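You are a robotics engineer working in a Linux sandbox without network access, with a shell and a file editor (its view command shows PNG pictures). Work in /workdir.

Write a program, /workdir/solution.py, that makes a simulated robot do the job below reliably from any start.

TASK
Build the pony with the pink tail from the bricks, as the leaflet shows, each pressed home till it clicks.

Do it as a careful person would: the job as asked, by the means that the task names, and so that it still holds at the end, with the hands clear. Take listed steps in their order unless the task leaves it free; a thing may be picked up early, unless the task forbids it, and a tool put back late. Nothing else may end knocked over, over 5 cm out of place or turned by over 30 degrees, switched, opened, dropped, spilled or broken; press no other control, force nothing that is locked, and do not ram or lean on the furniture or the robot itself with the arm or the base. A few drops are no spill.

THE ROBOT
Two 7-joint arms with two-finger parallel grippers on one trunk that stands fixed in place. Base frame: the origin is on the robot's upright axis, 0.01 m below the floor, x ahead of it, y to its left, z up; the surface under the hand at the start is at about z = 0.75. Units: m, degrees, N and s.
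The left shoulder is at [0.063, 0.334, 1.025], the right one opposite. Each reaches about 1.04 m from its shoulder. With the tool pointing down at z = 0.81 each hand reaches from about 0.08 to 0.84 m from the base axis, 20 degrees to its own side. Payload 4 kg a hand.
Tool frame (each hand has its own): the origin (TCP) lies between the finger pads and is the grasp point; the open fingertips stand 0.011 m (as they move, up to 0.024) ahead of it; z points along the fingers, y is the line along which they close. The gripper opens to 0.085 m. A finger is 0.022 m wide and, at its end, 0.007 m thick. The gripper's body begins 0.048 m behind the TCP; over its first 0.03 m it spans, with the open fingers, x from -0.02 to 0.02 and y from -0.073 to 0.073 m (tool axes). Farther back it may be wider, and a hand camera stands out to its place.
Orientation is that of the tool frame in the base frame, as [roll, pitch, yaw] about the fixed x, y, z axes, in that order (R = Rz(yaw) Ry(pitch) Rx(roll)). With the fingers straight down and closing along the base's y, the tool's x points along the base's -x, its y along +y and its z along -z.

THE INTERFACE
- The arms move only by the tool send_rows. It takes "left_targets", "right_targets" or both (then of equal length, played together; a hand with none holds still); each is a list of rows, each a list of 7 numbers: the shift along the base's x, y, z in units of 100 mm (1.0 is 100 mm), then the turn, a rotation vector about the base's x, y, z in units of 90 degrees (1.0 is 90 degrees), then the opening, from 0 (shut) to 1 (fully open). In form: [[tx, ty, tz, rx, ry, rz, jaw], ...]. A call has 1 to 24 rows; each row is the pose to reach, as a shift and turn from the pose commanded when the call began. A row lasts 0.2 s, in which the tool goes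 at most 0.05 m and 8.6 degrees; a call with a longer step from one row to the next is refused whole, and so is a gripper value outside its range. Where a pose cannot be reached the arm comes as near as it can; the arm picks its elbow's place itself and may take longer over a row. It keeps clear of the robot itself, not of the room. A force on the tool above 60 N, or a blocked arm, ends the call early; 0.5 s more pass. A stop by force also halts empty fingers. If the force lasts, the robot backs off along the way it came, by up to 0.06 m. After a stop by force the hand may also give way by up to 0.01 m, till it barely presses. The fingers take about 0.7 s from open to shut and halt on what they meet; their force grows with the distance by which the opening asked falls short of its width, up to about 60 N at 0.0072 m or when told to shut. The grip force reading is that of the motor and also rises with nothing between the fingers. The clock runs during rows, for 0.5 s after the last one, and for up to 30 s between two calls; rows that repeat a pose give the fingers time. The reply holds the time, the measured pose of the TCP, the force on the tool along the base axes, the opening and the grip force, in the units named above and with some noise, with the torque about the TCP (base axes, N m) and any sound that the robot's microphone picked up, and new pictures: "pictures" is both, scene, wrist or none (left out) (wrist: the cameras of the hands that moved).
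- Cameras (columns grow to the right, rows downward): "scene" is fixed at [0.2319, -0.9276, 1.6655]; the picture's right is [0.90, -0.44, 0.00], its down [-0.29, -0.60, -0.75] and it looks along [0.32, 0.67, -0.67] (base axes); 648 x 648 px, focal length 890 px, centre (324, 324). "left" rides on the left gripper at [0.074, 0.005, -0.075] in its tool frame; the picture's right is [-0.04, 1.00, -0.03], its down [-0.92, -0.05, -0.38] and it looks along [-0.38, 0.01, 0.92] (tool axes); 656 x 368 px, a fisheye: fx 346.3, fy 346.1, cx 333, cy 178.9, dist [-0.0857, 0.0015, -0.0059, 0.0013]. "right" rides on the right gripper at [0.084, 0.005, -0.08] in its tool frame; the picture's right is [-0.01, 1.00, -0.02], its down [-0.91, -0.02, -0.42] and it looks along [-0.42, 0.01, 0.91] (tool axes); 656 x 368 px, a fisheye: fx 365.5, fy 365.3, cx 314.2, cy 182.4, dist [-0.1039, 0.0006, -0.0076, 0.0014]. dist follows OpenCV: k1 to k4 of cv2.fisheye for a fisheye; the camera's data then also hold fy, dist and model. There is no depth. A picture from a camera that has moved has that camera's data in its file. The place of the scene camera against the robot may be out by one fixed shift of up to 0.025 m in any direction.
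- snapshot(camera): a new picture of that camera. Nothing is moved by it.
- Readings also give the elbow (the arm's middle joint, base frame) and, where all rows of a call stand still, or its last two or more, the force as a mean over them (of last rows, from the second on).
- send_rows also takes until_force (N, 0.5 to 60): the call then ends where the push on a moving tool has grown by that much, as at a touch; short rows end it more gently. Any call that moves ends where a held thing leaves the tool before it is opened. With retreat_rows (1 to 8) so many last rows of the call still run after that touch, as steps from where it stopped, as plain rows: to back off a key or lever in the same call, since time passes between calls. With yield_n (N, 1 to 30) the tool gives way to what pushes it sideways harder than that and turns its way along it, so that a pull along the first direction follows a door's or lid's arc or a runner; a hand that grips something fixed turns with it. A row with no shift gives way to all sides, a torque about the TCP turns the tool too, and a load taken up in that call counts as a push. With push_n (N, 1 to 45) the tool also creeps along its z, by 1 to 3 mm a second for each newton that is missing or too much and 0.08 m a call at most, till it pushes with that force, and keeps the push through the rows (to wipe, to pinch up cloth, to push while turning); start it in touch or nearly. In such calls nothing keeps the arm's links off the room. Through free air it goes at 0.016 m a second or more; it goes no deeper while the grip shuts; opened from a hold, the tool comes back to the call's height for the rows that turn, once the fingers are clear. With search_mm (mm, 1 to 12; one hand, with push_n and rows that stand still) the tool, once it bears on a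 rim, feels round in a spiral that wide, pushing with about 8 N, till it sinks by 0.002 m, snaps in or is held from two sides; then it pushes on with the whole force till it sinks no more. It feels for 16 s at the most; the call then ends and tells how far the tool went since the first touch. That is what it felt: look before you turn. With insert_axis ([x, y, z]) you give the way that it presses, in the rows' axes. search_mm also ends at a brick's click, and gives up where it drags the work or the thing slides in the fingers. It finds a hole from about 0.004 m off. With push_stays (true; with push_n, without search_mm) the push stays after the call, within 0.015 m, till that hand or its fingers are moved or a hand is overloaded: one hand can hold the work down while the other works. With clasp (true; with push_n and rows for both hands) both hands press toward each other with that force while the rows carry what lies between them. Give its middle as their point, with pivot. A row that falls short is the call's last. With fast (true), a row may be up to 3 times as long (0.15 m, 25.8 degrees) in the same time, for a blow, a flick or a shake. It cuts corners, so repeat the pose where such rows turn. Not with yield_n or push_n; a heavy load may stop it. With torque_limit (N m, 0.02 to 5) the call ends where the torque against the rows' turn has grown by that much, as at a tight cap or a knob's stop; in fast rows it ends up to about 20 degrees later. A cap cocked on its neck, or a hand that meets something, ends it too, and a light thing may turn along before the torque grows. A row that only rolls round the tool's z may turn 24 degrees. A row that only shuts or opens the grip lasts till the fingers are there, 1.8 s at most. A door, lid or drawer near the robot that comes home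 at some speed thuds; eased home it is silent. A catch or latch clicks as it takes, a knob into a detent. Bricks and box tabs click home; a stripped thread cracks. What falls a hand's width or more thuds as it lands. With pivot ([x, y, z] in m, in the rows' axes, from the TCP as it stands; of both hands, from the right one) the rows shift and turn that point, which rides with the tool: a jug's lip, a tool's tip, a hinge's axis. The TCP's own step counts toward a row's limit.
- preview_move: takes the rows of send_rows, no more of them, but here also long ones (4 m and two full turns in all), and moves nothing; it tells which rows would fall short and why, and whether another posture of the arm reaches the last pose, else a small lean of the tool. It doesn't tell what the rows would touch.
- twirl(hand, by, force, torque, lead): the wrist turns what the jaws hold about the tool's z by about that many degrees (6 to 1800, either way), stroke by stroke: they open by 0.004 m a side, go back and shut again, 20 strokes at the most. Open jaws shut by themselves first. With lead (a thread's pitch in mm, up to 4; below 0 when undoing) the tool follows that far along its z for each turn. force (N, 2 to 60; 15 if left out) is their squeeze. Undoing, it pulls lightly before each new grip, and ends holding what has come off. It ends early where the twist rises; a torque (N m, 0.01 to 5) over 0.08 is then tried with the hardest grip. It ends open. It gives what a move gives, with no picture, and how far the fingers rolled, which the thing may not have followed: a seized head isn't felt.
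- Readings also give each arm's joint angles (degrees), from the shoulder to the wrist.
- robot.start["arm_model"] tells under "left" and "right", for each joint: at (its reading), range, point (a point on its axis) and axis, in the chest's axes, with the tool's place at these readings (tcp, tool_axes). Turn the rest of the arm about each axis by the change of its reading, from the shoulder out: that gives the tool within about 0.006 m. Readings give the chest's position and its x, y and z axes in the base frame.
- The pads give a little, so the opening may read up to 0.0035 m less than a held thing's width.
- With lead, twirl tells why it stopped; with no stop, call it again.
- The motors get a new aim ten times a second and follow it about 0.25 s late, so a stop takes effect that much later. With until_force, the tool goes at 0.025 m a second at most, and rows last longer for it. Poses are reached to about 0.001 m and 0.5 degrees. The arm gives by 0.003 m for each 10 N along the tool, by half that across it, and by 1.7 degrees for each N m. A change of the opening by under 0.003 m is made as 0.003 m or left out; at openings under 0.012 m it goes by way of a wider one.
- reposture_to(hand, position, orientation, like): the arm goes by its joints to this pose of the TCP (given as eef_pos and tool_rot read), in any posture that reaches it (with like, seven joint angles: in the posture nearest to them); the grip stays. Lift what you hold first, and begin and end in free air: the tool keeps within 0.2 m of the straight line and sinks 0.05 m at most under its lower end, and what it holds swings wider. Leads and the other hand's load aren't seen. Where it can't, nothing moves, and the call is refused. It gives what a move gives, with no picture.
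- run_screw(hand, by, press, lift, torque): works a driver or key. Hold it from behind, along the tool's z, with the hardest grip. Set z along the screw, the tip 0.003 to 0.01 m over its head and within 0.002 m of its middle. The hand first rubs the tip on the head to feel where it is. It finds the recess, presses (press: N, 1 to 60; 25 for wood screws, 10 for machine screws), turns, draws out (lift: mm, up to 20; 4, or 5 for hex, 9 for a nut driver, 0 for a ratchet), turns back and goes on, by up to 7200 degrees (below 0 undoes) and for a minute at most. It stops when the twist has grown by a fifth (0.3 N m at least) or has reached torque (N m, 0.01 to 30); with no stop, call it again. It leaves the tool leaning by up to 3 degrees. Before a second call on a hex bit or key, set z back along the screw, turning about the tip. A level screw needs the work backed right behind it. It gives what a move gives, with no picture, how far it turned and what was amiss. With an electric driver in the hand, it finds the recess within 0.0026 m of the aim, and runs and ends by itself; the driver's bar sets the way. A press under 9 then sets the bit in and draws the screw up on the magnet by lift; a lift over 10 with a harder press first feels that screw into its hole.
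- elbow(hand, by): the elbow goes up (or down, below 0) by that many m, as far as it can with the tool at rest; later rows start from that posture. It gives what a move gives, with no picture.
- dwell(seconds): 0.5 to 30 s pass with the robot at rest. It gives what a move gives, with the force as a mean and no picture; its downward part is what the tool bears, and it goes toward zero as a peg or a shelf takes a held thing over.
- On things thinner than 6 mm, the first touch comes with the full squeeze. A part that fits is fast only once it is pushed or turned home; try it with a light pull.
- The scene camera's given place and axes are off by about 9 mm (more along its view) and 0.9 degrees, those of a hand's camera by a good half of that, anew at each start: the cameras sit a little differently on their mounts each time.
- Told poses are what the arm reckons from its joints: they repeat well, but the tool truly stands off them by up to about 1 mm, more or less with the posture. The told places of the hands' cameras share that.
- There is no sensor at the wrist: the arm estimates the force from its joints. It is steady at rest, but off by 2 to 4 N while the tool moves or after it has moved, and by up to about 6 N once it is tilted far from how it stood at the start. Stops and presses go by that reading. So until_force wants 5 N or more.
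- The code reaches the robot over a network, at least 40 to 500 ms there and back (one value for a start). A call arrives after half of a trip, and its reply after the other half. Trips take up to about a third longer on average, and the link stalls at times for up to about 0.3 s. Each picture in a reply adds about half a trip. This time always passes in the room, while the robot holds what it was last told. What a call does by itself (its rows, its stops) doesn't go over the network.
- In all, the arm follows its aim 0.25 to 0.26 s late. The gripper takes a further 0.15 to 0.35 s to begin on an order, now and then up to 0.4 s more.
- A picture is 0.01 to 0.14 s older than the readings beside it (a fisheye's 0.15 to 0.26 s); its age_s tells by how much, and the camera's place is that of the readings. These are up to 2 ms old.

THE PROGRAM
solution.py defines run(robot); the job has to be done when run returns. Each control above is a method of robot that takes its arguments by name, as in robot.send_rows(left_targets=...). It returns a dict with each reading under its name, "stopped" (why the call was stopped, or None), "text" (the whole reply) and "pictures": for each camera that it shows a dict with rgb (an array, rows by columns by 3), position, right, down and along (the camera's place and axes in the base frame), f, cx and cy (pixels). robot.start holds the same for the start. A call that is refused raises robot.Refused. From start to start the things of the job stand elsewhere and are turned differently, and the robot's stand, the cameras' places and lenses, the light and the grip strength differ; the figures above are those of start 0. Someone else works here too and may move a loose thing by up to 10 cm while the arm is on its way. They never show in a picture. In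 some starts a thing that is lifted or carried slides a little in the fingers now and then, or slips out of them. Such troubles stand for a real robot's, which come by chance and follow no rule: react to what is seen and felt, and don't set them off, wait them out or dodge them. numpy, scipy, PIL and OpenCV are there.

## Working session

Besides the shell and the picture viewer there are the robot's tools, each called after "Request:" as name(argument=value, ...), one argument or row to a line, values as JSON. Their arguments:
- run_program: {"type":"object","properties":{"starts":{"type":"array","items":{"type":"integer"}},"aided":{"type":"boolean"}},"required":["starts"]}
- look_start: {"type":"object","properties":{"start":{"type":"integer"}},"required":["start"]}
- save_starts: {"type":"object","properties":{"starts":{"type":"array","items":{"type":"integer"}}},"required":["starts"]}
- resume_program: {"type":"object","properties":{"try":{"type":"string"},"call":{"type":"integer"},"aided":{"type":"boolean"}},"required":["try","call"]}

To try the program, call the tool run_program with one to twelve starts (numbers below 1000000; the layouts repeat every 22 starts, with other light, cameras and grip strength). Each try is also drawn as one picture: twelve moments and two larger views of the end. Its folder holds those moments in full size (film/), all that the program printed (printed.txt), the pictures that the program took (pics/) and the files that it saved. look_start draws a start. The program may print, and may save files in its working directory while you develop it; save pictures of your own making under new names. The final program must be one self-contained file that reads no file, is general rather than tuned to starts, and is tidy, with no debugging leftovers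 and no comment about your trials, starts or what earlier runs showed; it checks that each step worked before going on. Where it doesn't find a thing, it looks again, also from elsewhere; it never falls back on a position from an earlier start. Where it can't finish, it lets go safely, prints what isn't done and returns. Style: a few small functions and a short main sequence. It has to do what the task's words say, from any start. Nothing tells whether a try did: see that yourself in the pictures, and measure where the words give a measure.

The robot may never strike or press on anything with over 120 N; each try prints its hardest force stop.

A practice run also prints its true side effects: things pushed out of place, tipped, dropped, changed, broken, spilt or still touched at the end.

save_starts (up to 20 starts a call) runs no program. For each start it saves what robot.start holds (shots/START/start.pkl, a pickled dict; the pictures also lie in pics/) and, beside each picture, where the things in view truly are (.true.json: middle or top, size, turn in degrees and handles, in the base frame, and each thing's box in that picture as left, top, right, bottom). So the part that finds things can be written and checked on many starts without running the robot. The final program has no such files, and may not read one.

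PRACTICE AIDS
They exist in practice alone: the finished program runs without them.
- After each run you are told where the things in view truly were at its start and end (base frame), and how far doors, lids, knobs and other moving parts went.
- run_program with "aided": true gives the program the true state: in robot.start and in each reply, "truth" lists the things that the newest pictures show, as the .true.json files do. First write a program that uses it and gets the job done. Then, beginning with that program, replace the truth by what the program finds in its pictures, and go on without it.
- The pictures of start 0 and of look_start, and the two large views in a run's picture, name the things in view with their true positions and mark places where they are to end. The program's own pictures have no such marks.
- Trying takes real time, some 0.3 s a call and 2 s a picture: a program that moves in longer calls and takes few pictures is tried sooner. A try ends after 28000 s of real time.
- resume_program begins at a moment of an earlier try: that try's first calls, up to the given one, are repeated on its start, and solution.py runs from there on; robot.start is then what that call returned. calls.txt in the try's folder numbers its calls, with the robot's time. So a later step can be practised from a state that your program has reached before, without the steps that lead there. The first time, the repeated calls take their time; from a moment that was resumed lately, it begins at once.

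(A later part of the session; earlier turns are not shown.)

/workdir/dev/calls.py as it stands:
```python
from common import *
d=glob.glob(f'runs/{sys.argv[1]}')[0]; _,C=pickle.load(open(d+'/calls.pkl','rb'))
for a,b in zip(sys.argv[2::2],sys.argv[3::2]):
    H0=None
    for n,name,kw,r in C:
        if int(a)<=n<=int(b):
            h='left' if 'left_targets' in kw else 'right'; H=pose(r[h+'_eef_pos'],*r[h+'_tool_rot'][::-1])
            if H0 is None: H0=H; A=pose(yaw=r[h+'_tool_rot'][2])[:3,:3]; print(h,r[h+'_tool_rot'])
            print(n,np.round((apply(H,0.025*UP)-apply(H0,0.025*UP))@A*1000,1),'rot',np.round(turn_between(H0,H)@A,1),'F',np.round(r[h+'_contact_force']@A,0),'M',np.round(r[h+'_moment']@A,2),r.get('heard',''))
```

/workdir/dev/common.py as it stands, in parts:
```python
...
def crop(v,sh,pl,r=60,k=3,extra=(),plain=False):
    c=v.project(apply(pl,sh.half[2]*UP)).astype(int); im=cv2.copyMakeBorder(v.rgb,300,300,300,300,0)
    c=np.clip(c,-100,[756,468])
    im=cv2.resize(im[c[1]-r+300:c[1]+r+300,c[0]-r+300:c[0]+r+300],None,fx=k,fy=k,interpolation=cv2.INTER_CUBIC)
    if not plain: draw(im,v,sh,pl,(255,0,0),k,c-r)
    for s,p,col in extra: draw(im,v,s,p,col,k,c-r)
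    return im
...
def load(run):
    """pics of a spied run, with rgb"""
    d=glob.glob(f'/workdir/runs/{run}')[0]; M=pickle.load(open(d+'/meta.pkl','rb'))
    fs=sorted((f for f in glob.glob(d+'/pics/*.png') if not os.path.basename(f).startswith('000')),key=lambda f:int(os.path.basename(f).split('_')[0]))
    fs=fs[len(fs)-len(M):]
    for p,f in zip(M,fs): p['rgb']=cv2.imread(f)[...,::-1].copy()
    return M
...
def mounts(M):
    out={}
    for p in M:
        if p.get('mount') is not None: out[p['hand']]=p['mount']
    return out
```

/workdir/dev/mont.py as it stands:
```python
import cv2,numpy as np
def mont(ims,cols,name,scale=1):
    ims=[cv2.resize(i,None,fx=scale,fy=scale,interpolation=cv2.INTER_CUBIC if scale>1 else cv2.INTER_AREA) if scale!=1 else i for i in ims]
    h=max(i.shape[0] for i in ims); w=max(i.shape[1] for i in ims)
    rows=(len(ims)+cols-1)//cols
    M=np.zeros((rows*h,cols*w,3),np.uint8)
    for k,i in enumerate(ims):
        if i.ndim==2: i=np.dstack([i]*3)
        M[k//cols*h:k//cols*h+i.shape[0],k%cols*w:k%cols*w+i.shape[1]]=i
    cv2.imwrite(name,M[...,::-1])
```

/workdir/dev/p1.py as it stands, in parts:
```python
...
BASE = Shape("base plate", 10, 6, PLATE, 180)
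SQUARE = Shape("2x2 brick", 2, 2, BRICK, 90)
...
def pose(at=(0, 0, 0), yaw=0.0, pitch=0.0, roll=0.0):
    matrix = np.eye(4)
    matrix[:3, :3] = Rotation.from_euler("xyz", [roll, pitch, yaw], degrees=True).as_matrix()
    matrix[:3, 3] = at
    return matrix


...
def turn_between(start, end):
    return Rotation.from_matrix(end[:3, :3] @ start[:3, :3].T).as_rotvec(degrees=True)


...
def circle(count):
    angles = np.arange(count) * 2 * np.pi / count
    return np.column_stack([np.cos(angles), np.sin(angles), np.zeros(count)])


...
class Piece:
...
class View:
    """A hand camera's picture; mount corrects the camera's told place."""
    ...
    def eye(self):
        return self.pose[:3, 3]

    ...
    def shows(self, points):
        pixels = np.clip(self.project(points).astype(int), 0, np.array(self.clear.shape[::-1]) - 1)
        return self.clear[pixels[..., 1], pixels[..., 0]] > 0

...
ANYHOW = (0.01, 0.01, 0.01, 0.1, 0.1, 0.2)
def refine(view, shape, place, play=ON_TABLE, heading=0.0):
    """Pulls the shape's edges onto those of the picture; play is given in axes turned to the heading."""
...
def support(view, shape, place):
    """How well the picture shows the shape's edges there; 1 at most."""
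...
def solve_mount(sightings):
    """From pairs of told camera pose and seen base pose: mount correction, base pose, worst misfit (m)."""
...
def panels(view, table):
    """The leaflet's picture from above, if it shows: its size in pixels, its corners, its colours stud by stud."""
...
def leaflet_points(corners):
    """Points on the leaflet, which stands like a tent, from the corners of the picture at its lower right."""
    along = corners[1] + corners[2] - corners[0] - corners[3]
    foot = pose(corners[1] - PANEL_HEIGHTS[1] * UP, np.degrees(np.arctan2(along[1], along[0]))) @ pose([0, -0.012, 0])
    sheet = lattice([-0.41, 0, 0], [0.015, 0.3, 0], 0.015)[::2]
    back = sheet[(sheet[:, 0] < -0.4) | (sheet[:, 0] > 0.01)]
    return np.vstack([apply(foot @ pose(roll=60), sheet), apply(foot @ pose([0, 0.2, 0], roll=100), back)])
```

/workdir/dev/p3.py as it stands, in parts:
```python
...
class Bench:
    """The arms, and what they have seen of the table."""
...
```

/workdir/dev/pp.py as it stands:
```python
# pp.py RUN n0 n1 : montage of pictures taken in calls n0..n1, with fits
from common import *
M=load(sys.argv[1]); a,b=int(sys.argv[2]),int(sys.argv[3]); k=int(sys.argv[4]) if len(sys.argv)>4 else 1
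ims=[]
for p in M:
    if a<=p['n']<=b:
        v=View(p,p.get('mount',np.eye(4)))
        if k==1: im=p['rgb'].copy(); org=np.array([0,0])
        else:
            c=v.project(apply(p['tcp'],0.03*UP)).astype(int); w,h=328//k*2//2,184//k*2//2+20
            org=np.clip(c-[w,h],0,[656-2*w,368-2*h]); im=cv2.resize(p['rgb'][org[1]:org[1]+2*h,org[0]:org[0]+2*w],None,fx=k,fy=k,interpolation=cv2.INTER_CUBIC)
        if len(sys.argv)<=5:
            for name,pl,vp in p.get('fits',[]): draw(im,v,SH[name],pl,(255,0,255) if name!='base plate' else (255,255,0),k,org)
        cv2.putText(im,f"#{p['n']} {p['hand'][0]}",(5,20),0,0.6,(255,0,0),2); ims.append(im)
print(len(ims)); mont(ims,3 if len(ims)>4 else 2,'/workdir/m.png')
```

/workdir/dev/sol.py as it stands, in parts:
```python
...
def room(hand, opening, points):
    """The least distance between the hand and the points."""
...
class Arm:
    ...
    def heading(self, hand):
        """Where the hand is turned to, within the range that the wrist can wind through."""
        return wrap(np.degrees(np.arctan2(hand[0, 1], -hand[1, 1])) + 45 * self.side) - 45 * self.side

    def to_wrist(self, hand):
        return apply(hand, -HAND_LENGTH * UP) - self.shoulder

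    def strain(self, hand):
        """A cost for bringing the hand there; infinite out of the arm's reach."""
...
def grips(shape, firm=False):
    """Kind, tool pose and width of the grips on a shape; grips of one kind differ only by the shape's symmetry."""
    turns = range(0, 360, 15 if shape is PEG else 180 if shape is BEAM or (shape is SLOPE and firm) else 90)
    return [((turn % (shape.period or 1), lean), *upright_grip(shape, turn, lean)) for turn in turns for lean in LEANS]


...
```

View /workdir/m.png

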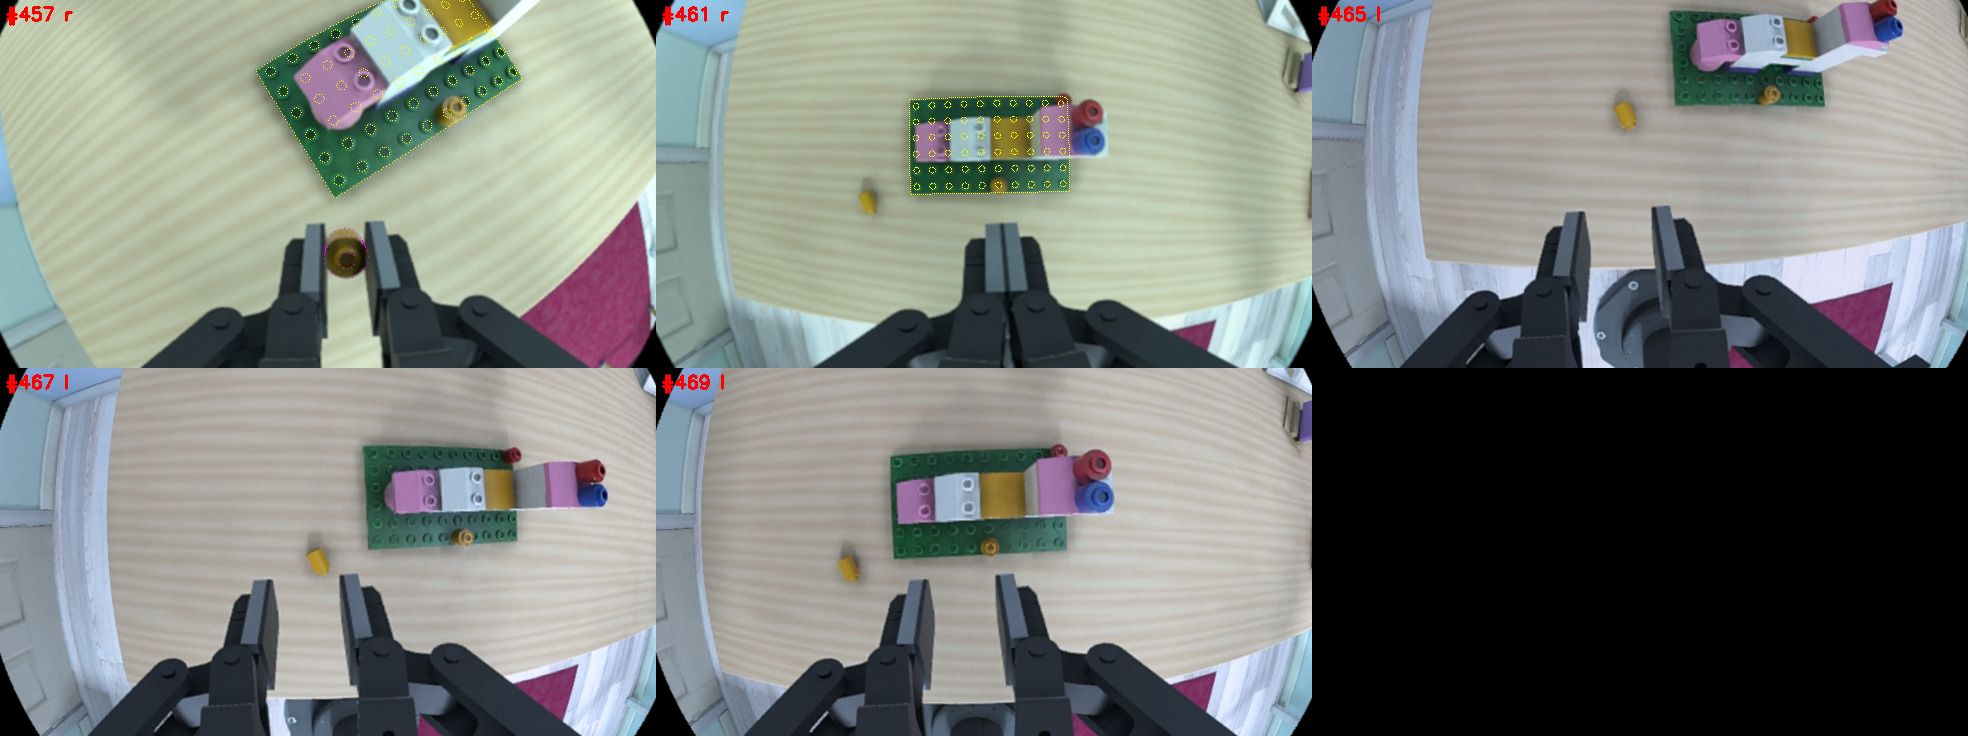

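```bash
cd /workdir && cat > /tmp/v.py <<'EOF'
from common import *
M=load('020_start17'); ims=[]
pt=np.array([0.9,0.167,0.75])
c=[(norm(View(p,p['mount']).eye-pt),i) for i,p in enumerate(M) if p['n']<140 and View(p,p['mount']).shows(pt)]
for _,i in sorted(c)[:2]: ims.append(M[i]['rgb'])
sc=cv2.imread(sorted(glob.glob('runs/020_start17/pics/000*scene*.png'))[0])[...,::-1]
ims.append(cv2.resize(sc[100:376,156:648],(656,368)))
mont(ims,3,'m.png')
EOF
cd /workdir && PYTHONPATH=dev python /tmp/v.py && cat dev/t_plan.py
```

```text
Traceback (most recent call last):
  File "/tmp/v.py", line 1, in <module>
    from common import *
  File "/workdir/dev/common.py", line 2, in <module>
    from sol import *
  File "/workdir/dev/sol.py", line 9, in <module>
    import cv2
ModuleNotFoundError: No module named 'cv2'
```

View /workdir/m.png

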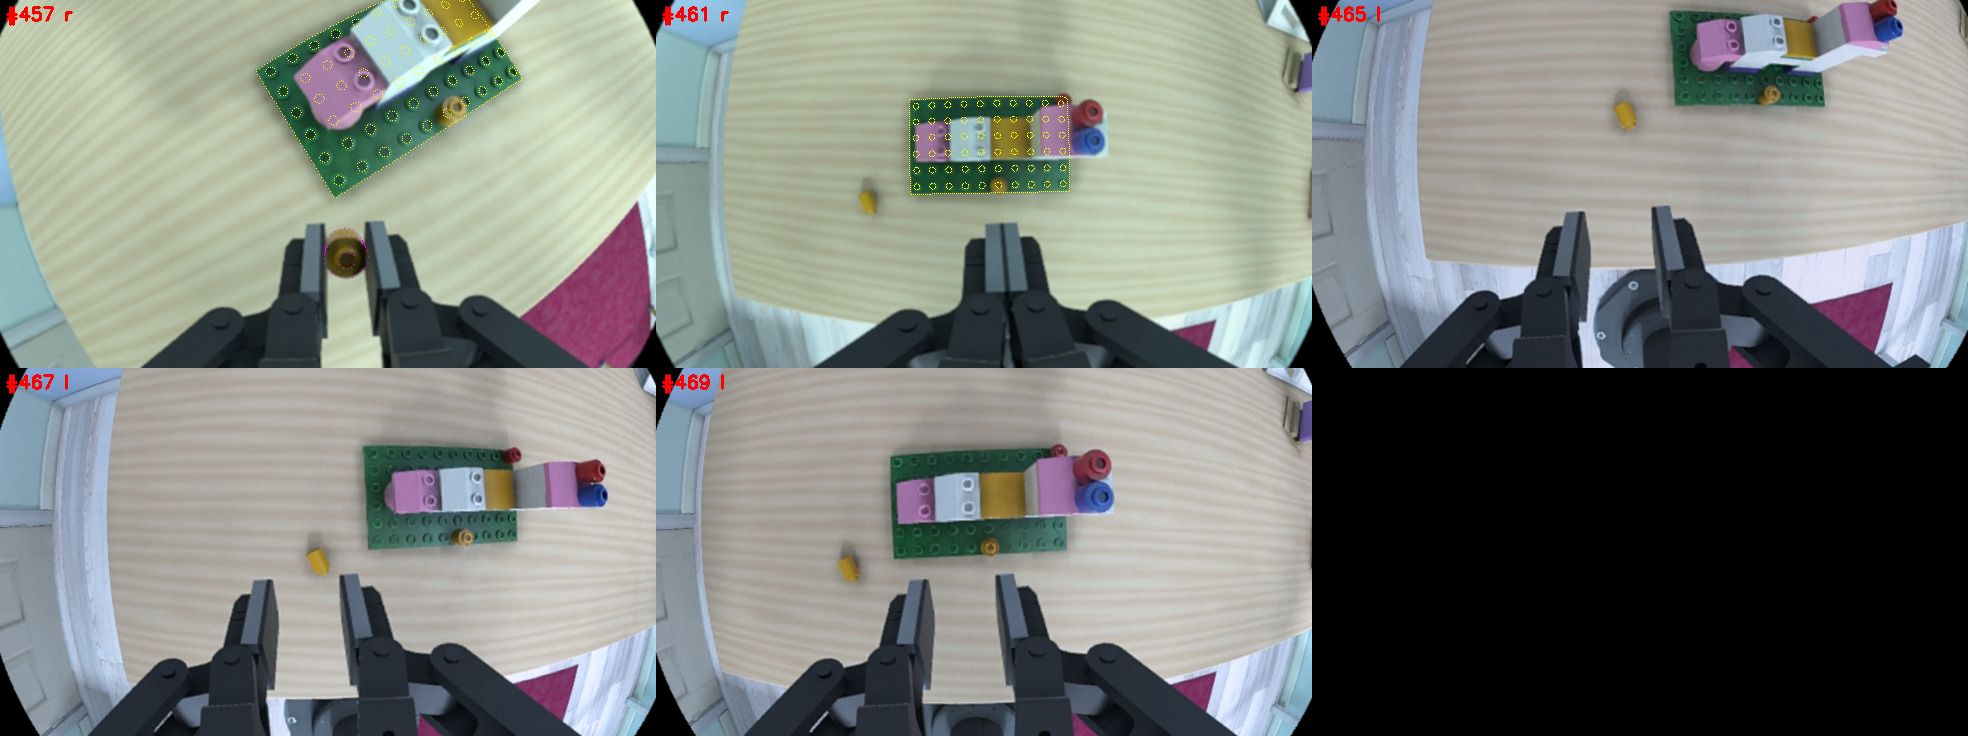

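```bash
cd /workdir && cp /tmp/v.py dev/v.py && python dev/v.py && cat dev/t_plan.py && cat dev/mont.py
```

```text
from common import *
import json,glob
from multiprocessing import Pool
class R: start=pickle.load(open('shots/0/start.pkl','rb'))
PEGS=pickle.load(open('data/pegs.pkl','rb'))
def job(s):
    P,T=pickle.load(open(f'data/{s}.pkl','rb')); b=Bench(R); b.base=tpose(T[0]); t0=time.time()
    b.loose=[Piece(*kind(t),tpose(t)) for t in T[1:]]+[Piece(c,PEG,p) for c,p in PEGS[s]]
    F=[f for p in P if p['tag']=='leaf' and p['hand']=='right' for f in panels(View(p,CAL[s,'right'][0]),b.table)]
    edge=min(p.middle[1] for p in b.loose)-0.085
    b.scenery=np.vstack([leaflet_points(F[0][1]),lattice([0.5, edge - 0.1, b.table + 0.04], [1.0, edge, b.table + 0.12], 0.03)])
    o=[]
    for c,sh,col,row,lev in PONY+[(c,PEG,*p) for c,p in zip(peg_colours(F),PEG_PLACES)]:
        st=Piece(c,sh,pose([(col - 4.5) * PITCH, (row - 2.5) * PITCH, (lev + 1) * PLATE])); w=''
        for _ in range(8):
            seats=seat_holds(b,st)
            if all(h.cost>9 for h in seats.values()):
                w+='D'; b.base=b.base@pose([0,-0.012,0],-14); continue
            try: p,f,l,fin=plan(b,st,seats)
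            except (Trouble,ValueError): w+='FAIL'+str([(p.middle[:2].round(2).tolist(),round(yaw_of(p.place))) for p in b.loose if p.kind==st.kind]); break
            b.loose.remove(p); b.vacated.append(p.middle)
            w+=f"{f.arm.name[0]}{np.degrees(np.arcsin(f.hand[2,0])):.0f}"+(f"/{wrap(f.arm.heading(l.hand)-yaw_of(b.base)):.0f}:{f.cost+l.cost:.0f}" if fin else '>')
            if fin: break
            b.loose.append(p.at(l.place))
        b.built.append(st); o.append(w)
    return f'{s} {time.time()-t0:.0f}s '+' '.join(o)
if __name__=='__main__': print('\n'.join(Pool(2).map(job,STARTS)))
import cv2,numpy as np
def mont(ims,cols,name,scale=1):
    ims=[cv2.resize(i,None,fx=scale,fy=scale,interpolation=cv2.INTER_CUBIC if scale>1 else cv2.INTER_AREA) if scale!=1 else i for i in ims]
    h=max(i.shape[0] for i in ims); w=max(i.shape[1] for i in ims)
    rows=(len(ims)+cols-1)//cols
    M=np.zeros((rows*h,cols*w,3),np.uint8)
    for k,i in enumerate(ims):
        if i.ndim==2: i=np.dstack([i]*3)
        M[k//cols*h:k//cols*h+i.shape[0],k%cols*w:k%cols*w+i.shape[1]]=i
    cv2.imwrite(name,M[...,::-1])
```

View /workdir/m.png

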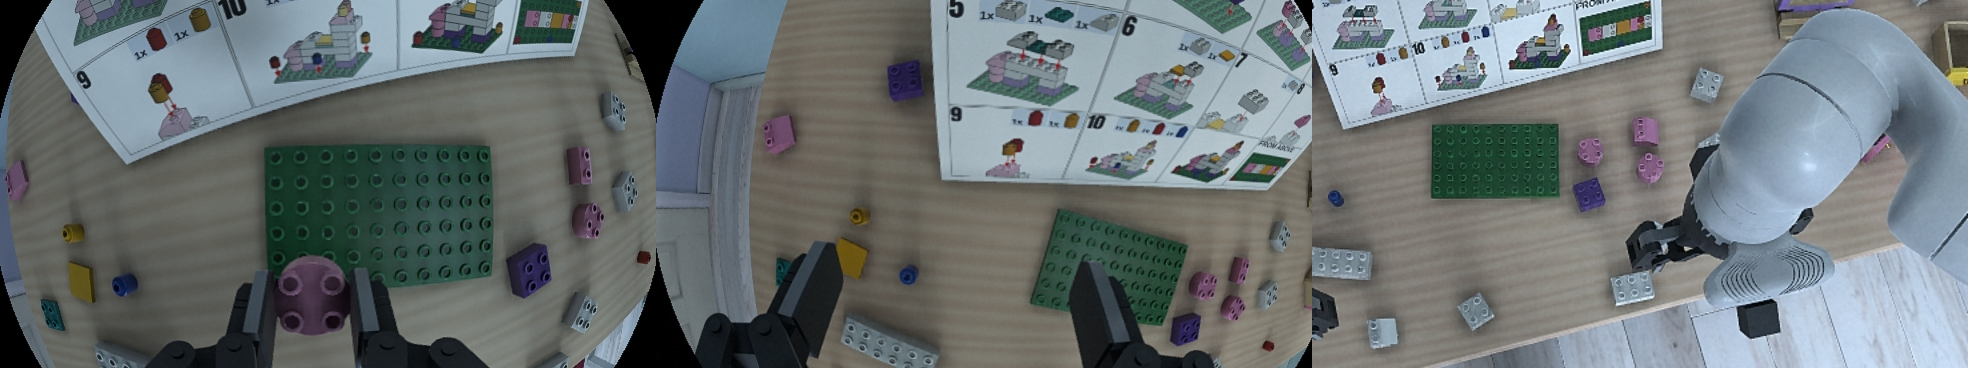

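```bash
cd /workdir && cat > dev/v.py <<'EOF'
from common import *
class R: start=pickle.load(open('shots/0/start.pkl','rb'))
M=load('020_start17'); b=Bench(R); b.base=[f[1] for p in M for f in p.get('fits',[]) if f[0]=='base plate'][-1]
F=[f for p in M[12:16] for f in panels(View(p,p['mount']),b.table)]
b.scenery=leaflet_points(max(F,key=lambda f:f[0])[1]); print(b.scenery[:3])
p=Piece('purple',SQUARE,pose([0.9,0.167,b.table],104))
for arm in b.arms:
  for k,g,w in grips(SQUARE):
    h=p.place@g
    if abs(arm.heading(h))<100 and k[1]>20: print(arm.name,k,round(arm.heading(h)),norm(arm.to_wrist(h)).round(3),round(arm.strain(h),1),room(h,w+0.014,b.scenery).round(3))
EOF
python dev/v.py
```

```text
[[0.80592159 0.12726533 0.73871346]
 [0.81305881 0.12754897 0.75108525]
 [0.82019603 0.12783261 0.76345705]]
left (0, 26) -76 0.804 inf 0.0
left (0, 34) -76 0.793 inf 0.001
left (0, 42) -76 0.786 inf 0.015
left (0, 50) -76 0.783 inf 0.031
left (0, 58) -76 0.783 inf 0.035
left (0, 26) 14 0.729 inf 0.0
left (0, 34) 14 0.695 1.9 0.0
left (0, 42) 14 0.666 0.4 0.0
left (0, 50) 14 0.642 0.0 0.0
left (0, 58) 14 0.626 0.0 0.0
right (0, 26) -76 1.026 inf 0.0
right (0, 34) -76 1.042 inf 0.001
right (0, 42) -76 1.059 inf 0.015
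right (0, 50) -76 1.075 inf 0.031
right (0, 58) -76 1.09 inf 0.035
right (0, 26) 14 0.842 inf 0.0
right (0, 34) 14 0.805 inf 0.0
right (0, 42) 14 0.773 inf 0.0
right (0, 50) 14 0.746 inf 0.0
right (0, 58) 14 0.726 inf 0.0
```

```bash
cd /workdir && cat > dev/fallen.py <<'EOF'
from common import *
MT=mounts([p for p in pickle.load(open('runs/016_start13/meta.pkl','rb')) if p['n']<=62])
M=load('019_start13'); V=[View(p,MT[p['hand']]) for p in M]; TABLE=0.7357
SPOTS=[(0.637,-0.049),(0.762,0.323),(0.655,0.10),(0.667,0.307),(0.711,-0.34),(0.764,-0.169),(0.767,0.227),(0.635,-0.30),(0.79,0.16),(0.841,-0.114),(0.51,0.30),(0.594,0.139)]
if __name__=='__main__':
    ims=[]
    for x,y in SPOTS:
        pt=np.array([x,y,TABLE]); vs=sorted((v for v in V if v.shows(pt+circle(8)*0.03).all()),key=lambda v:norm(v.eye-pt))
        ims+=[crop(v,SQUARE,pose(pt),36,3,plain=True) for v in vs[:2]]
    mont(ims,8,'m.png')
EOF
python dev/fallen.py
```

```text
(no output)
```

View /workdir/m.png

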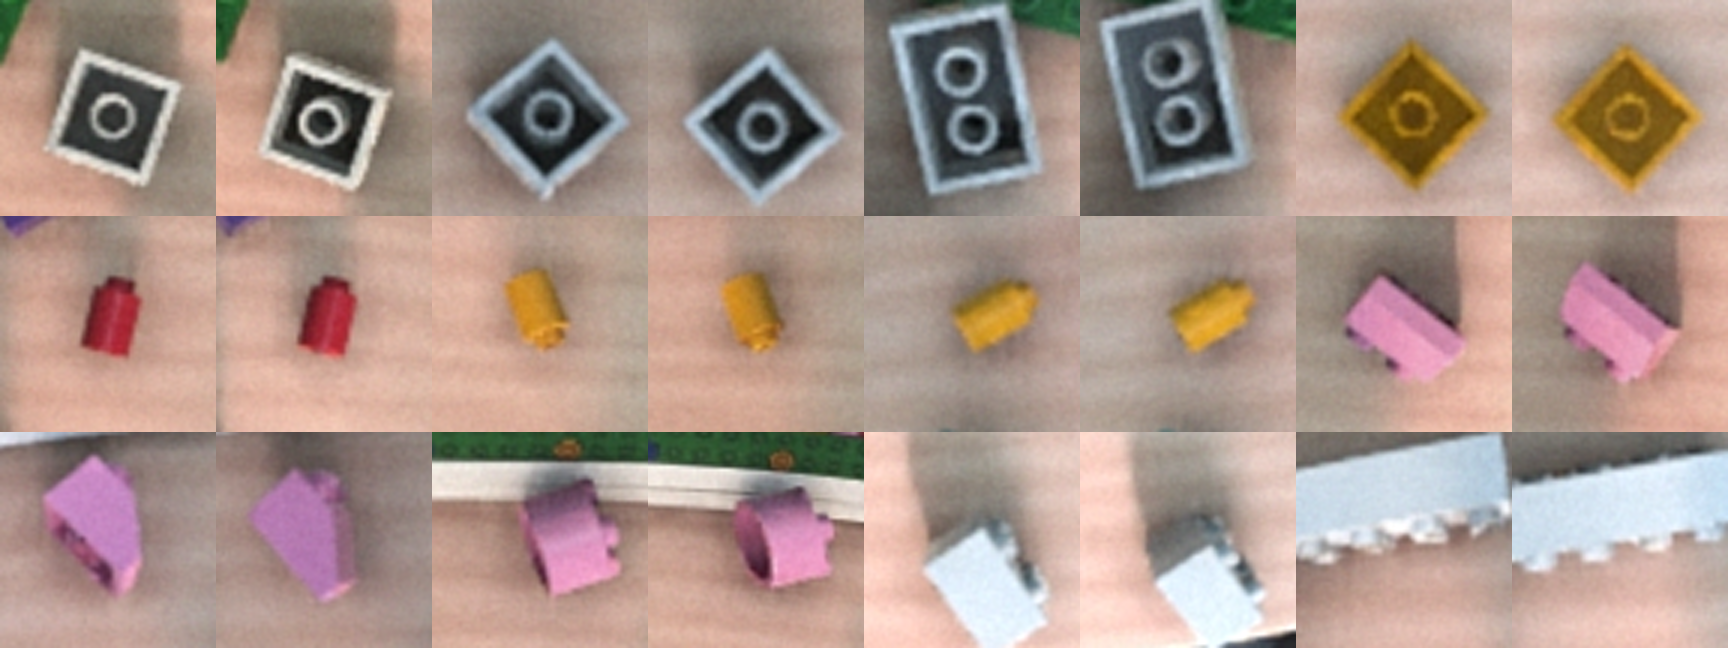

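```bash
cd /workdir && awk '/^PLAN 17/{f=1} /^PLAN 18/{f=0} f' runs/020_start27/log.txt | grep -v "^   #\|press" | cut -c1-150 | awk '/^PLAN/{print;next} /held/{h=$2" "$3" "$4" "$NF} /base/{b=$2" "$3" "$4" "$5" "$(NF-2)" "$NF} /seat/{print h" | "b" | "$2" "$3" "$4}' | awk 'NR<9||NR>14'; python dev/pp.py 020_start27 434 441 2; cp m.png m1.png;  awk '/^PLAN 17/{f=1} /^PLAN 18/{f=0} f' runs/020_start27/log.txt | grep -B1 "pressed\|click" | grep "#" | cut -c1-90 | awk 'NR<4||NR>17'
```

```text
PLAN 17 yellow 1x1 round brick | right az45 tilt34 reach0.546 cost0.7 at[591.0, 165.0, 735.0] -> right az84 tilt34 reach0.630 cost7.1 at[711.0, -110.0
[-11.4, 0.2, 32.1] 0.35 | [678.6, -33.7, 735.3] -96.16 0.76 0.32 | 709.5 -118.0 774.8
[-11.4, 0.9, 32.1] 0.35 | [678.7, -33.9, 735.3] -96.05 0.69 0.24 | 709.1 -118.1 774.8
[-11.3, 1.1, 32.1] 0.41 | [679.1, -34.0, 735.3] -95.96 0.71 0.24 | 709.3 -118.2 774.8
[-11.5, 0.8, 32.0] 0.43 | [678.7, -34.0, 735.4] -96.04 0.71 0.23 | 709.2 -118.1 774.8
[-11.5, 0.9, 32.2] 0.50 | [679.1, -34.3, 735.3] -95.91 0.71 0.24 | 709.6 -118.6 775.0
[-11.5, 0.7, 32.2] 0.52 | [679.3, -34.1, 735.4] -95.86 0.71 0.23 | 710.1 -118.4 775.0
[-11.8, 0.8, 32.3] 0.49 | [679.6, -34.3, 735.4] -95.81 0.71 0.24 | 710.3 -118.3 775.2
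[-12.2, 0.7, 32.9] 0.49 | [679.4, -35.7, 735.3] -95.85 0.69 0.23 | 710.1 -119.7 775.9
[-12.1, 0.7, 33.0] 0.40 | [679.4, -36.3, 735.4] -95.89 0.69 0.25 | 710.1 -120.4 776.0
[-10.2, -1.8, 34.3] 0.27 | [679.2, -36.5, 735.4] -95.96 0.66 0.24 | 711.9 -123.3 776.0
[-12.6, 0.6, 32.9] 0.41 | [679.4, -36.8, 735.4] -95.92 0.66 0.25 | 710.1 -120.5 776.1
[-11.5, 0.2, 33.6] 0.36 | [678.9, -37.5, 735.4] -96.15 0.72 0.24 | 709.5 -122.7 776.1
[-12.6, 0.4, 32.9] 0.44 | [678.6, -38.2, 735.4] -96.28 0.71 0.23 | 709.1 -122.0 776.1
PLAN 17 yellow 1x1 round brick | right az45 tilt34 reach0.555 cost0.7 at[599.0, 169.0, 735.0] -> right az84 tilt34 reach0.629 cost7.1 at[710.0, -114.0
[-11.6, 0.2, 32.1] 0.56 | [678.0, -38.0, 735.4] -96.37 0.75 0.32 | 708.7 -122.4 775.0
[-11.8, 0.7, 32.1] 0.59 | [678.3, -38.4, 735.3] -96.26 0.69 0.24 | 708.5 -122.5 775.0
[-11.5, 0.4, 32.2] 0.56 | [678.2, -39.3, 735.4] -96.38 0.72 0.24 | 708.6 -123.7 775.0
[-11.8, 0.4, 32.1] 0.38 | [678.9, -40.1, 735.3] -96.33 0.69 0.24 | 709.4 -124.3 775.0
[-11.9, 0.6, 32.0] 0.52 | [678.9, -40.4, 735.4] -96.30 0.71 0.24 | 709.3 -124.4 775.0
1
   #424 t938.6 send r {} p[709.3, -118.0, 778.4] F[-2.0, 0.5, -0.1] w0.0155 j[-17, 75, -55
   #430 t947.0 send r {} p[709.2, -118.6, 778.2] F[-2.1, -0.5, -0.3] w0.0155 j[-17, 74, -5
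   #436 t955.4 send r {} p[709.9, -119.0, 778.4] F[-2.3, -0.3, 0.4] w0.0155 j[-17, 74, -54
   #525 t1080.8 send r {} p[707.8, -126.3, 778.3] F[-2.1, 0.1, 0.4] w0.0155 j[-18, 74, -55
   #555 t1149.0 send r {} p[709.6, -125.1, 778.3] F[-3.3, 1.0, 0.8] w0.0155 j[-20, 80, -67
   #560 t1156.0 send r {} p[708.9, -125.7, 778.4] F[-1.2, 1.3, 0.1] w0.0155 j[-20, 79, -67
   #566 t1164.4 send r {} p[711.4, -127.1, 778.5] F[-2.1, 1.7, -0.3] w0.0155 j[-20, 80, -6
   #570 t1170.2 send r {} p[709.0, -125.3, 774.1] F[-1.5, -0.1, 3.2] w0.0155 j[-20, 80, -6
   #571 t1171.3 send r {} p[709.6, -126.9, 774.1] F[-2.2, 0.7, -1.0] w0.0155 j[-20, 80, -6
```

View /workdir/m.png

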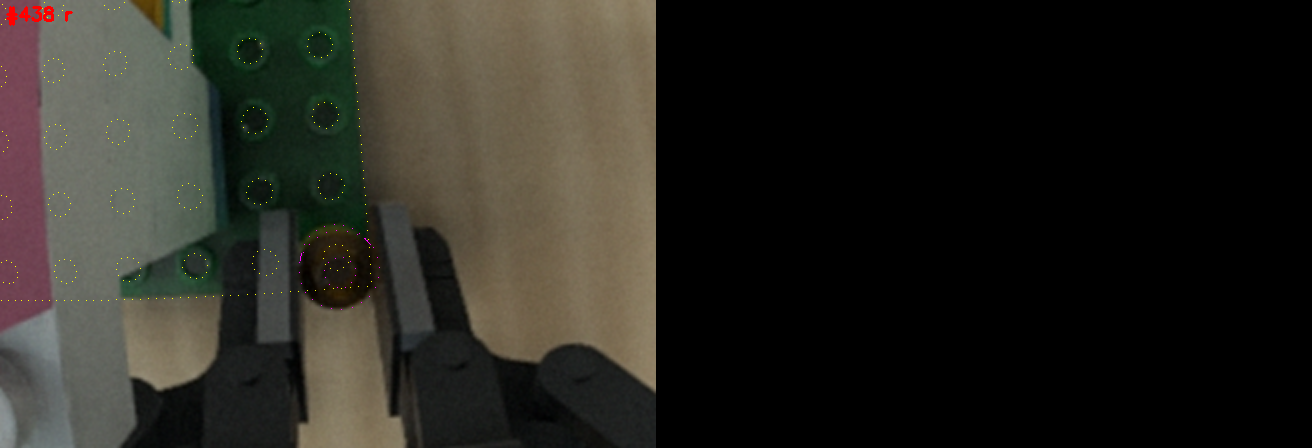

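```bash
cd /workdir && sed -n '/#419 /,/#430 /p' runs/020_start27/log.txt | cut -c1-150; sed -n '/#551 /,/#571 /p' runs/020_start27/log.txt | grep -v "held\|base\|press"| cut -c1-150; grep MOUNT runs/020_start27/log.txt; python dev/calls.py 020_start27 421 424
```

```text
   #419 t931.4 send r {'until_force': 10} p[709.3, -118.3, 782.7] F[-2.5, -1.6, -0.3] w0.0155 j[-17, 74, -55, 61, 24, 52, 68] ez1.14  
   #420 t932.6 send r {'pictures': 'wrist'} p[709.4, -118.5, 783.2] F[-2.5, -1.6, -0.4] w0.0155 j[-17, 74, -55, 61, 24, 52, 68] ez1.15  
  held [-11.4, 0.9, 32.1] change [0.1, 0.6, 0.0] [ 0.  0. -0.] like 0.35
  base [678.7, -33.9, 735.3] -96.05 change [0.1, -0.2, -0.1] sup 0.69 seen 0.24
  seat 709.1 -118.1 774.8
   #421 t934.8 send r {} p[709.4, -117.7, 778.4] F[-1.7, -0.9, 2.3] w0.0155 j[-17, 75, -55, 61, 24, 51, 68] ez1.14  
  press
   #422 t936.0 send r {} p[709.7, -117.6, 778.4] F[-0.9, -0.1, 6.6] w0.0155 j[-17, 75, -55, 61, 24, 51, 68] ez1.14  
   #423 t937.2 send r {} p[709.7, -117.7, 778.4] F[-1.2, 0.9, 11.7] w0.0155 j[-17, 75, -55, 61, 24, 51, 68] ez1.14  
   #424 t938.6 send r {} p[709.3, -118.0, 778.4] F[-2.0, 0.5, -0.1] w0.0155 j[-17, 75, -55, 61, 24, 51, 68] ez1.14  
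  pressed
   #425 t939.8 send r {'until_force': 10} p[708.9, -118.0, 783.3] F[-1.2, -0.1, -1.2] w0.0155 j[-17, 74, -55, 61, 23, 51, 68] ez1.15  
   #426 t941.0 send r {'pictures': 'wrist'} p[708.9, -117.9, 783.3] F[-1.3, -0.1, -1.2] w0.0155 j[-17, 74, -55, 61, 23, 51, 68] ez1.15  
  held [-11.3, 1.1, 32.1] change [0.0, 0.2, -0.0] [ 0. -0. -0.] like 0.41
  base [679.1, -34.0, 735.3] -95.96 change [0.3, -0.1, -0.1] sup 0.71 seen 0.24
  seat 709.3 -118.2 774.8
   #427 t943.2 send r {} p[709.3, -118.2, 778.2] F[-1.6, -1.0, 1.8] w0.0155 j[-17, 75, -55, 61, 24, 51, 68] ez1.14  
  press
   #428 t944.4 send r {} p[709.3, -118.2, 778.2] F[-1.1, -1.0, 6.1] w0.0155 j[-17, 74, -55, 61, 23, 50, 68] ez1.14  
   #429 t945.6 send r {} p[709.4, -118.2, 778.2] F[0.1, 0.6, 12.2] w0.0155 j[-17, 75, -55, 61, 23, 51, 68] ez1.14  
   #430 t947.0 send r {} p[709.2, -118.6, 778.2] F[-2.1, -0.5, -0.3] w0.0155 j[-17, 74, -55, 61, 23, 51, 68] ez1.14  
   #551 t1143.2 send r {'pictures': 'wrist'} p[709.1, -123.2, 783.5] F[-1.9, -0.9, 0.6] w0.0155 j[-20, 79, -67, 61, 39, 56, 60] ez1.11  
  seat 708.5 -122.5 775.0
   #552 t1145.2 send r {} p[709.4, -123.5, 778.4] F[-1.5, -0.3, 4.2] w0.0155 j[-20, 80, -67, 61, 39, 55, 61] ez1.10  
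   #553 t1146.4 send r {} p[709.2, -123.5, 778.4] F[0.2, 1.4, 7.0] w0.0155 j[-20, 80, -67, 61, 39, 55, 61] ez1.11  
   #554 t1147.6 send r {} p[709.3, -123.6, 778.4] F[-1.1, 1.2, 12.7] w0.0155 j[-20, 80, -67, 61, 39, 55, 61] ez1.11  
   #555 t1149.0 send r {} p[709.6, -125.1, 778.3] F[-3.3, 1.0, 0.8] w0.0155 j[-20, 80, -67, 61, 38, 55, 61] ez1.11  
   #556 t1150.2 send r {'until_force': 10} p[708.6, -123.8, 783.0] F[-2.6, -0.6, -1.6] w0.0155 j[-20, 79, -67, 61, 38, 55, 60] ez1.11  
   #557 t1151.4 send r {'pictures': 'wrist'} p[708.7, -123.9, 783.0] F[-2.7, -0.6, -1.6] w0.0155 j[-20, 79, -67, 61, 38, 55, 60] ez1.11  
  seat 708.6 -123.7 775.0
   #558 t1153.6 send r {} p[708.5, -124.9, 778.5] F[-4.0, -0.8, 3.8] w0.0155 j[-20, 80, -67, 61, 38, 55, 61] ez1.11  
   #559 t1154.8 send r {} p[708.5, -124.7, 778.5] F[-2.7, 0.9, 7.8] w0.0155 j[-20, 79, -67, 61, 38, 54, 61] ez1.11  
   #560 t1156.0 send r {} p[708.9, -125.7, 778.4] F[-1.2, 1.3, 0.1] w0.0155 j[-20, 79, -67, 61, 38, 55, 61] ez1.11  
   #561 t1157.2 send r {'until_force': 10} p[708.4, -124.9, 783.4] F[-2.8, 0.2, -0.5] w0.0155 j[-20, 79, -67, 61, 38, 55, 60] ez1.11  
   #562 t1158.4 send r {'pictures': 'wrist'} p[708.5, -125.1, 783.4] F[-2.8, 0.2, -0.5] w0.0155 j[-20, 79, -67, 61, 38, 55, 61] ez1.11  
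  seat 709.4 -124.3 775.0
   #563 t1160.6 send r {} p[710.8, -126.0, 778.4] F[-1.8, -0.4, 3.0] w0.0155 j[-20, 80, -67, 61, 38, 55, 61] ez1.11  
   #564 t1161.8 send r {} p[710.9, -126.1, 778.4] F[-0.1, 1.0, 7.0] w0.0155 j[-20, 80, -67, 61, 38, 55, 61] ez1.11  
   #565 t1163.0 send r {} p[710.7, -126.2, 778.4] F[0.1, 0.1, 11.8] w0.0155 j[-20, 80, -67, 61, 38, 55, 61] ez1.11  
   #566 t1164.4 send r {} p[711.4, -127.1, 778.5] F[-2.1, 1.7, -0.3] w0.0155 j[-20, 80, -67, 60, 38, 55, 62] ez1.11  
   #567 t1165.6 send r {'until_force': 10} p[710.6, -126.3, 783.3] F[-0.6, 0.0, -1.1] w0.0155 j[-20, 79, -67, 60, 38, 56, 61] ez1.11  
   #568 t1166.8 send r {'pictures': 'wrist'} p[710.7, -126.4, 783.3] F[-0.6, 0.1, -1.1] w0.0155 j[-20, 79, -67, 60, 38, 56, 61] ez1.11  
  seat 709.3 -124.4 775.0
   #569 t1169.0 send r {} p[709.8, -124.5, 777.3] F[-2.5, -0.3, 2.8] w0.0155 j[-20, 80, -66, 61, 38, 55, 61] ez1.11  
   #570 t1170.2 send r {} p[709.0, -125.3, 774.1] F[-1.5, -0.1, 3.2] w0.0155 j[-20, 80, -66, 61, 38, 54, 61] ez1.11 HEARD click 
   #571 t1171.3 send r {} p[709.6, -126.9, 774.1] F[-2.2, 0.7, -1.0] w0.0155 j[-20, 80, -68, 61, 40, 55, 60] ez1.10  
MOUNT [0.9, 1.0, -2.6] [681.3, -31.5, 735.4] -97.2 0.2
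MOUNT [-1.1, -0.8, -12.1] [681.6, -31.9, 735.5] -97.2 1.3
right [179.8, -34.1, 83.8]
421 [0. 0. 0.] rot [0. 0. 0.] F [-1.  2.  2.] M [-0.18  0.11 -0.19] 
422 [ 0.2 -0.3  0. ] rot [-0.  -0.1  0. ] F [-0.  1.  7.] M [-0.28 -0.02 -0.2 ] 
423 [ 0.1 -0.3  0. ] rot [ 0.1 -0.1 -0. ] F [ 1.  1. 12.] M [-0.45 -0.14 -0.3 ] 
424 [-0.2  0.1  0. ] rot [ 0.2 -0.2 -0.1] F [ 0.  2. -0.] M [-0.37  0.15 -0.44] 
```

```bash
cd /workdir && for f in runs/016*/log.txt runs/020*/log.txt; do echo -n "$(basename $(dirname $f) | cut -d_ -f2): "; grep MOUNT $f | awk '{printf "%s %s | ", $4, $NF}'; echo; done | paste - - ; cat > dev/v.py <<'EOF'
from common import *
M=load('020_start27')
P=[p for p in M if p['hand']=='right' and p.get('fits')][1:6]
S=[(View(p,np.eye(4)).told,p['fits'][-1][1]) for p in P]
for it in range(3):
    m,b,e=solve_mount(S); print(np.round(m[:3,3]*1000,1),turn_between(np.eye(4),m).round(2),np.round(b[:3,3]*1000,1),round(e*1000,2))
    for (t,pl),p in zip(S,P):
        q=t@m@inv(t)@pl; print('  ',np.round((q-b)[:3,3]*1000,2),turn_between(b,q).round(2),round(support(View(p,np.eye(4)),BASE,pl),2))
    S=[(t,t@inv(m)@inv(t)@refine(View(p,m),BASE,b,ANYHOW)) for (t,_),p in zip(S,P)]
EOF
python dev/v.py
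```

```text
start1: 0.6] 0.5 | -13.9] 0.4 | 	start12: -4.3] 0.3 | 5.5] 0.3 | 
start13: -6.0] 0.4 | -2.4] 1.1 | 	start3: -2.8] 0.6 | 3.0] 0.6 | 
start5: -12.6] 0.3 | -2.4] 0.5 | 	start6: -3.5] 0.7 | 3.6] 0.6 | 
start8: 5.5] 0.5 | 1.4] 0.4 | 	start9: 3.4] 0.8 | -4.4] 0.6 | 
start11: 1.6] 0.4 | -0.4] 0.5 | 	start14: -3.8] 1.1 | 0.8] 0.6 | 
start16: -1.0] 0.3 | 15.8] 0.5 | 	start17: 0.8] 0.4 | -9.9] 0.6 | 
start20: -6.0] 0.4 | -7.7] 0.4 | 	start21: -0.5] 0.5 | -4.3] 0.6 | 
start22: -10.5] 0.6 | 4.1] 0.4 | 	start23: 5.1] 0.7 | -16.0] 0.4 | 
start24: -1.6] 1.6 | -2.6] 0.5 | 	start25: 4.0] 0.5 | -2.0] 0.6 | 
start26: 5.9] 1.1 | -8.9] 0.8 | 	start27: -2.6] 0.2 | -12.1] 1.3 | 
[ -1.1  -0.8 -12.1] [-0.4  -0.07 -0.24] [681.6 -31.9 735.5] 1.28
   [-0.14  1.01 -0.66] [-0.13 -0.18  0.08] 0.78
   [-0.   -0.33 -1.28] [-0.04 -0.01 -0.  ] 0.76
   [ 0.06 -0.22  0.02] [ 0.   -0.1  -0.06] 0.7
   [-0.06  0.01  0.42] [-0.04 -0.04 -0.05] 0.71
   [0.14 0.13 0.61] [ 0.27 -0.2   0.04] 0.75
[ -1.1  -0.7 -12.1] [-0.39 -0.06 -0.23] [681.6 -31.9 735.5] 1.29
   [-0.14  0.99 -0.62] [-0.13 -0.18  0.08] 0.78
   [ 0.   -0.33 -1.29] [-0.03 -0.01  0.  ] 0.76
   [ 0.05 -0.21  0.02] [ 0.01 -0.13 -0.06] 0.7
   [-0.05  0.    0.44] [-0.02 -0.02 -0.04] 0.7
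   [0.13 0.15 0.62] [ 0.26 -0.16  0.02] 0.75
[ -1.1  -0.8 -12.1] [-0.41 -0.06 -0.2 ] [681.6 -32.  735.5] 1.26
   [-0.13  1.02 -0.67] [-0.14 -0.22  0.08] 0.78
   [-0.   -0.32 -1.26] [-0.06 -0.01 -0.01] 0.76
   [ 0.05 -0.2   0.02] [-0.   -0.14 -0.06] 0.7
   [-0.05  0.    0.41] [ 0.   -0.05 -0.04] 0.7
   [0.14 0.14 0.6 ] [ 0.27 -0.2   0.03] 0.75
```

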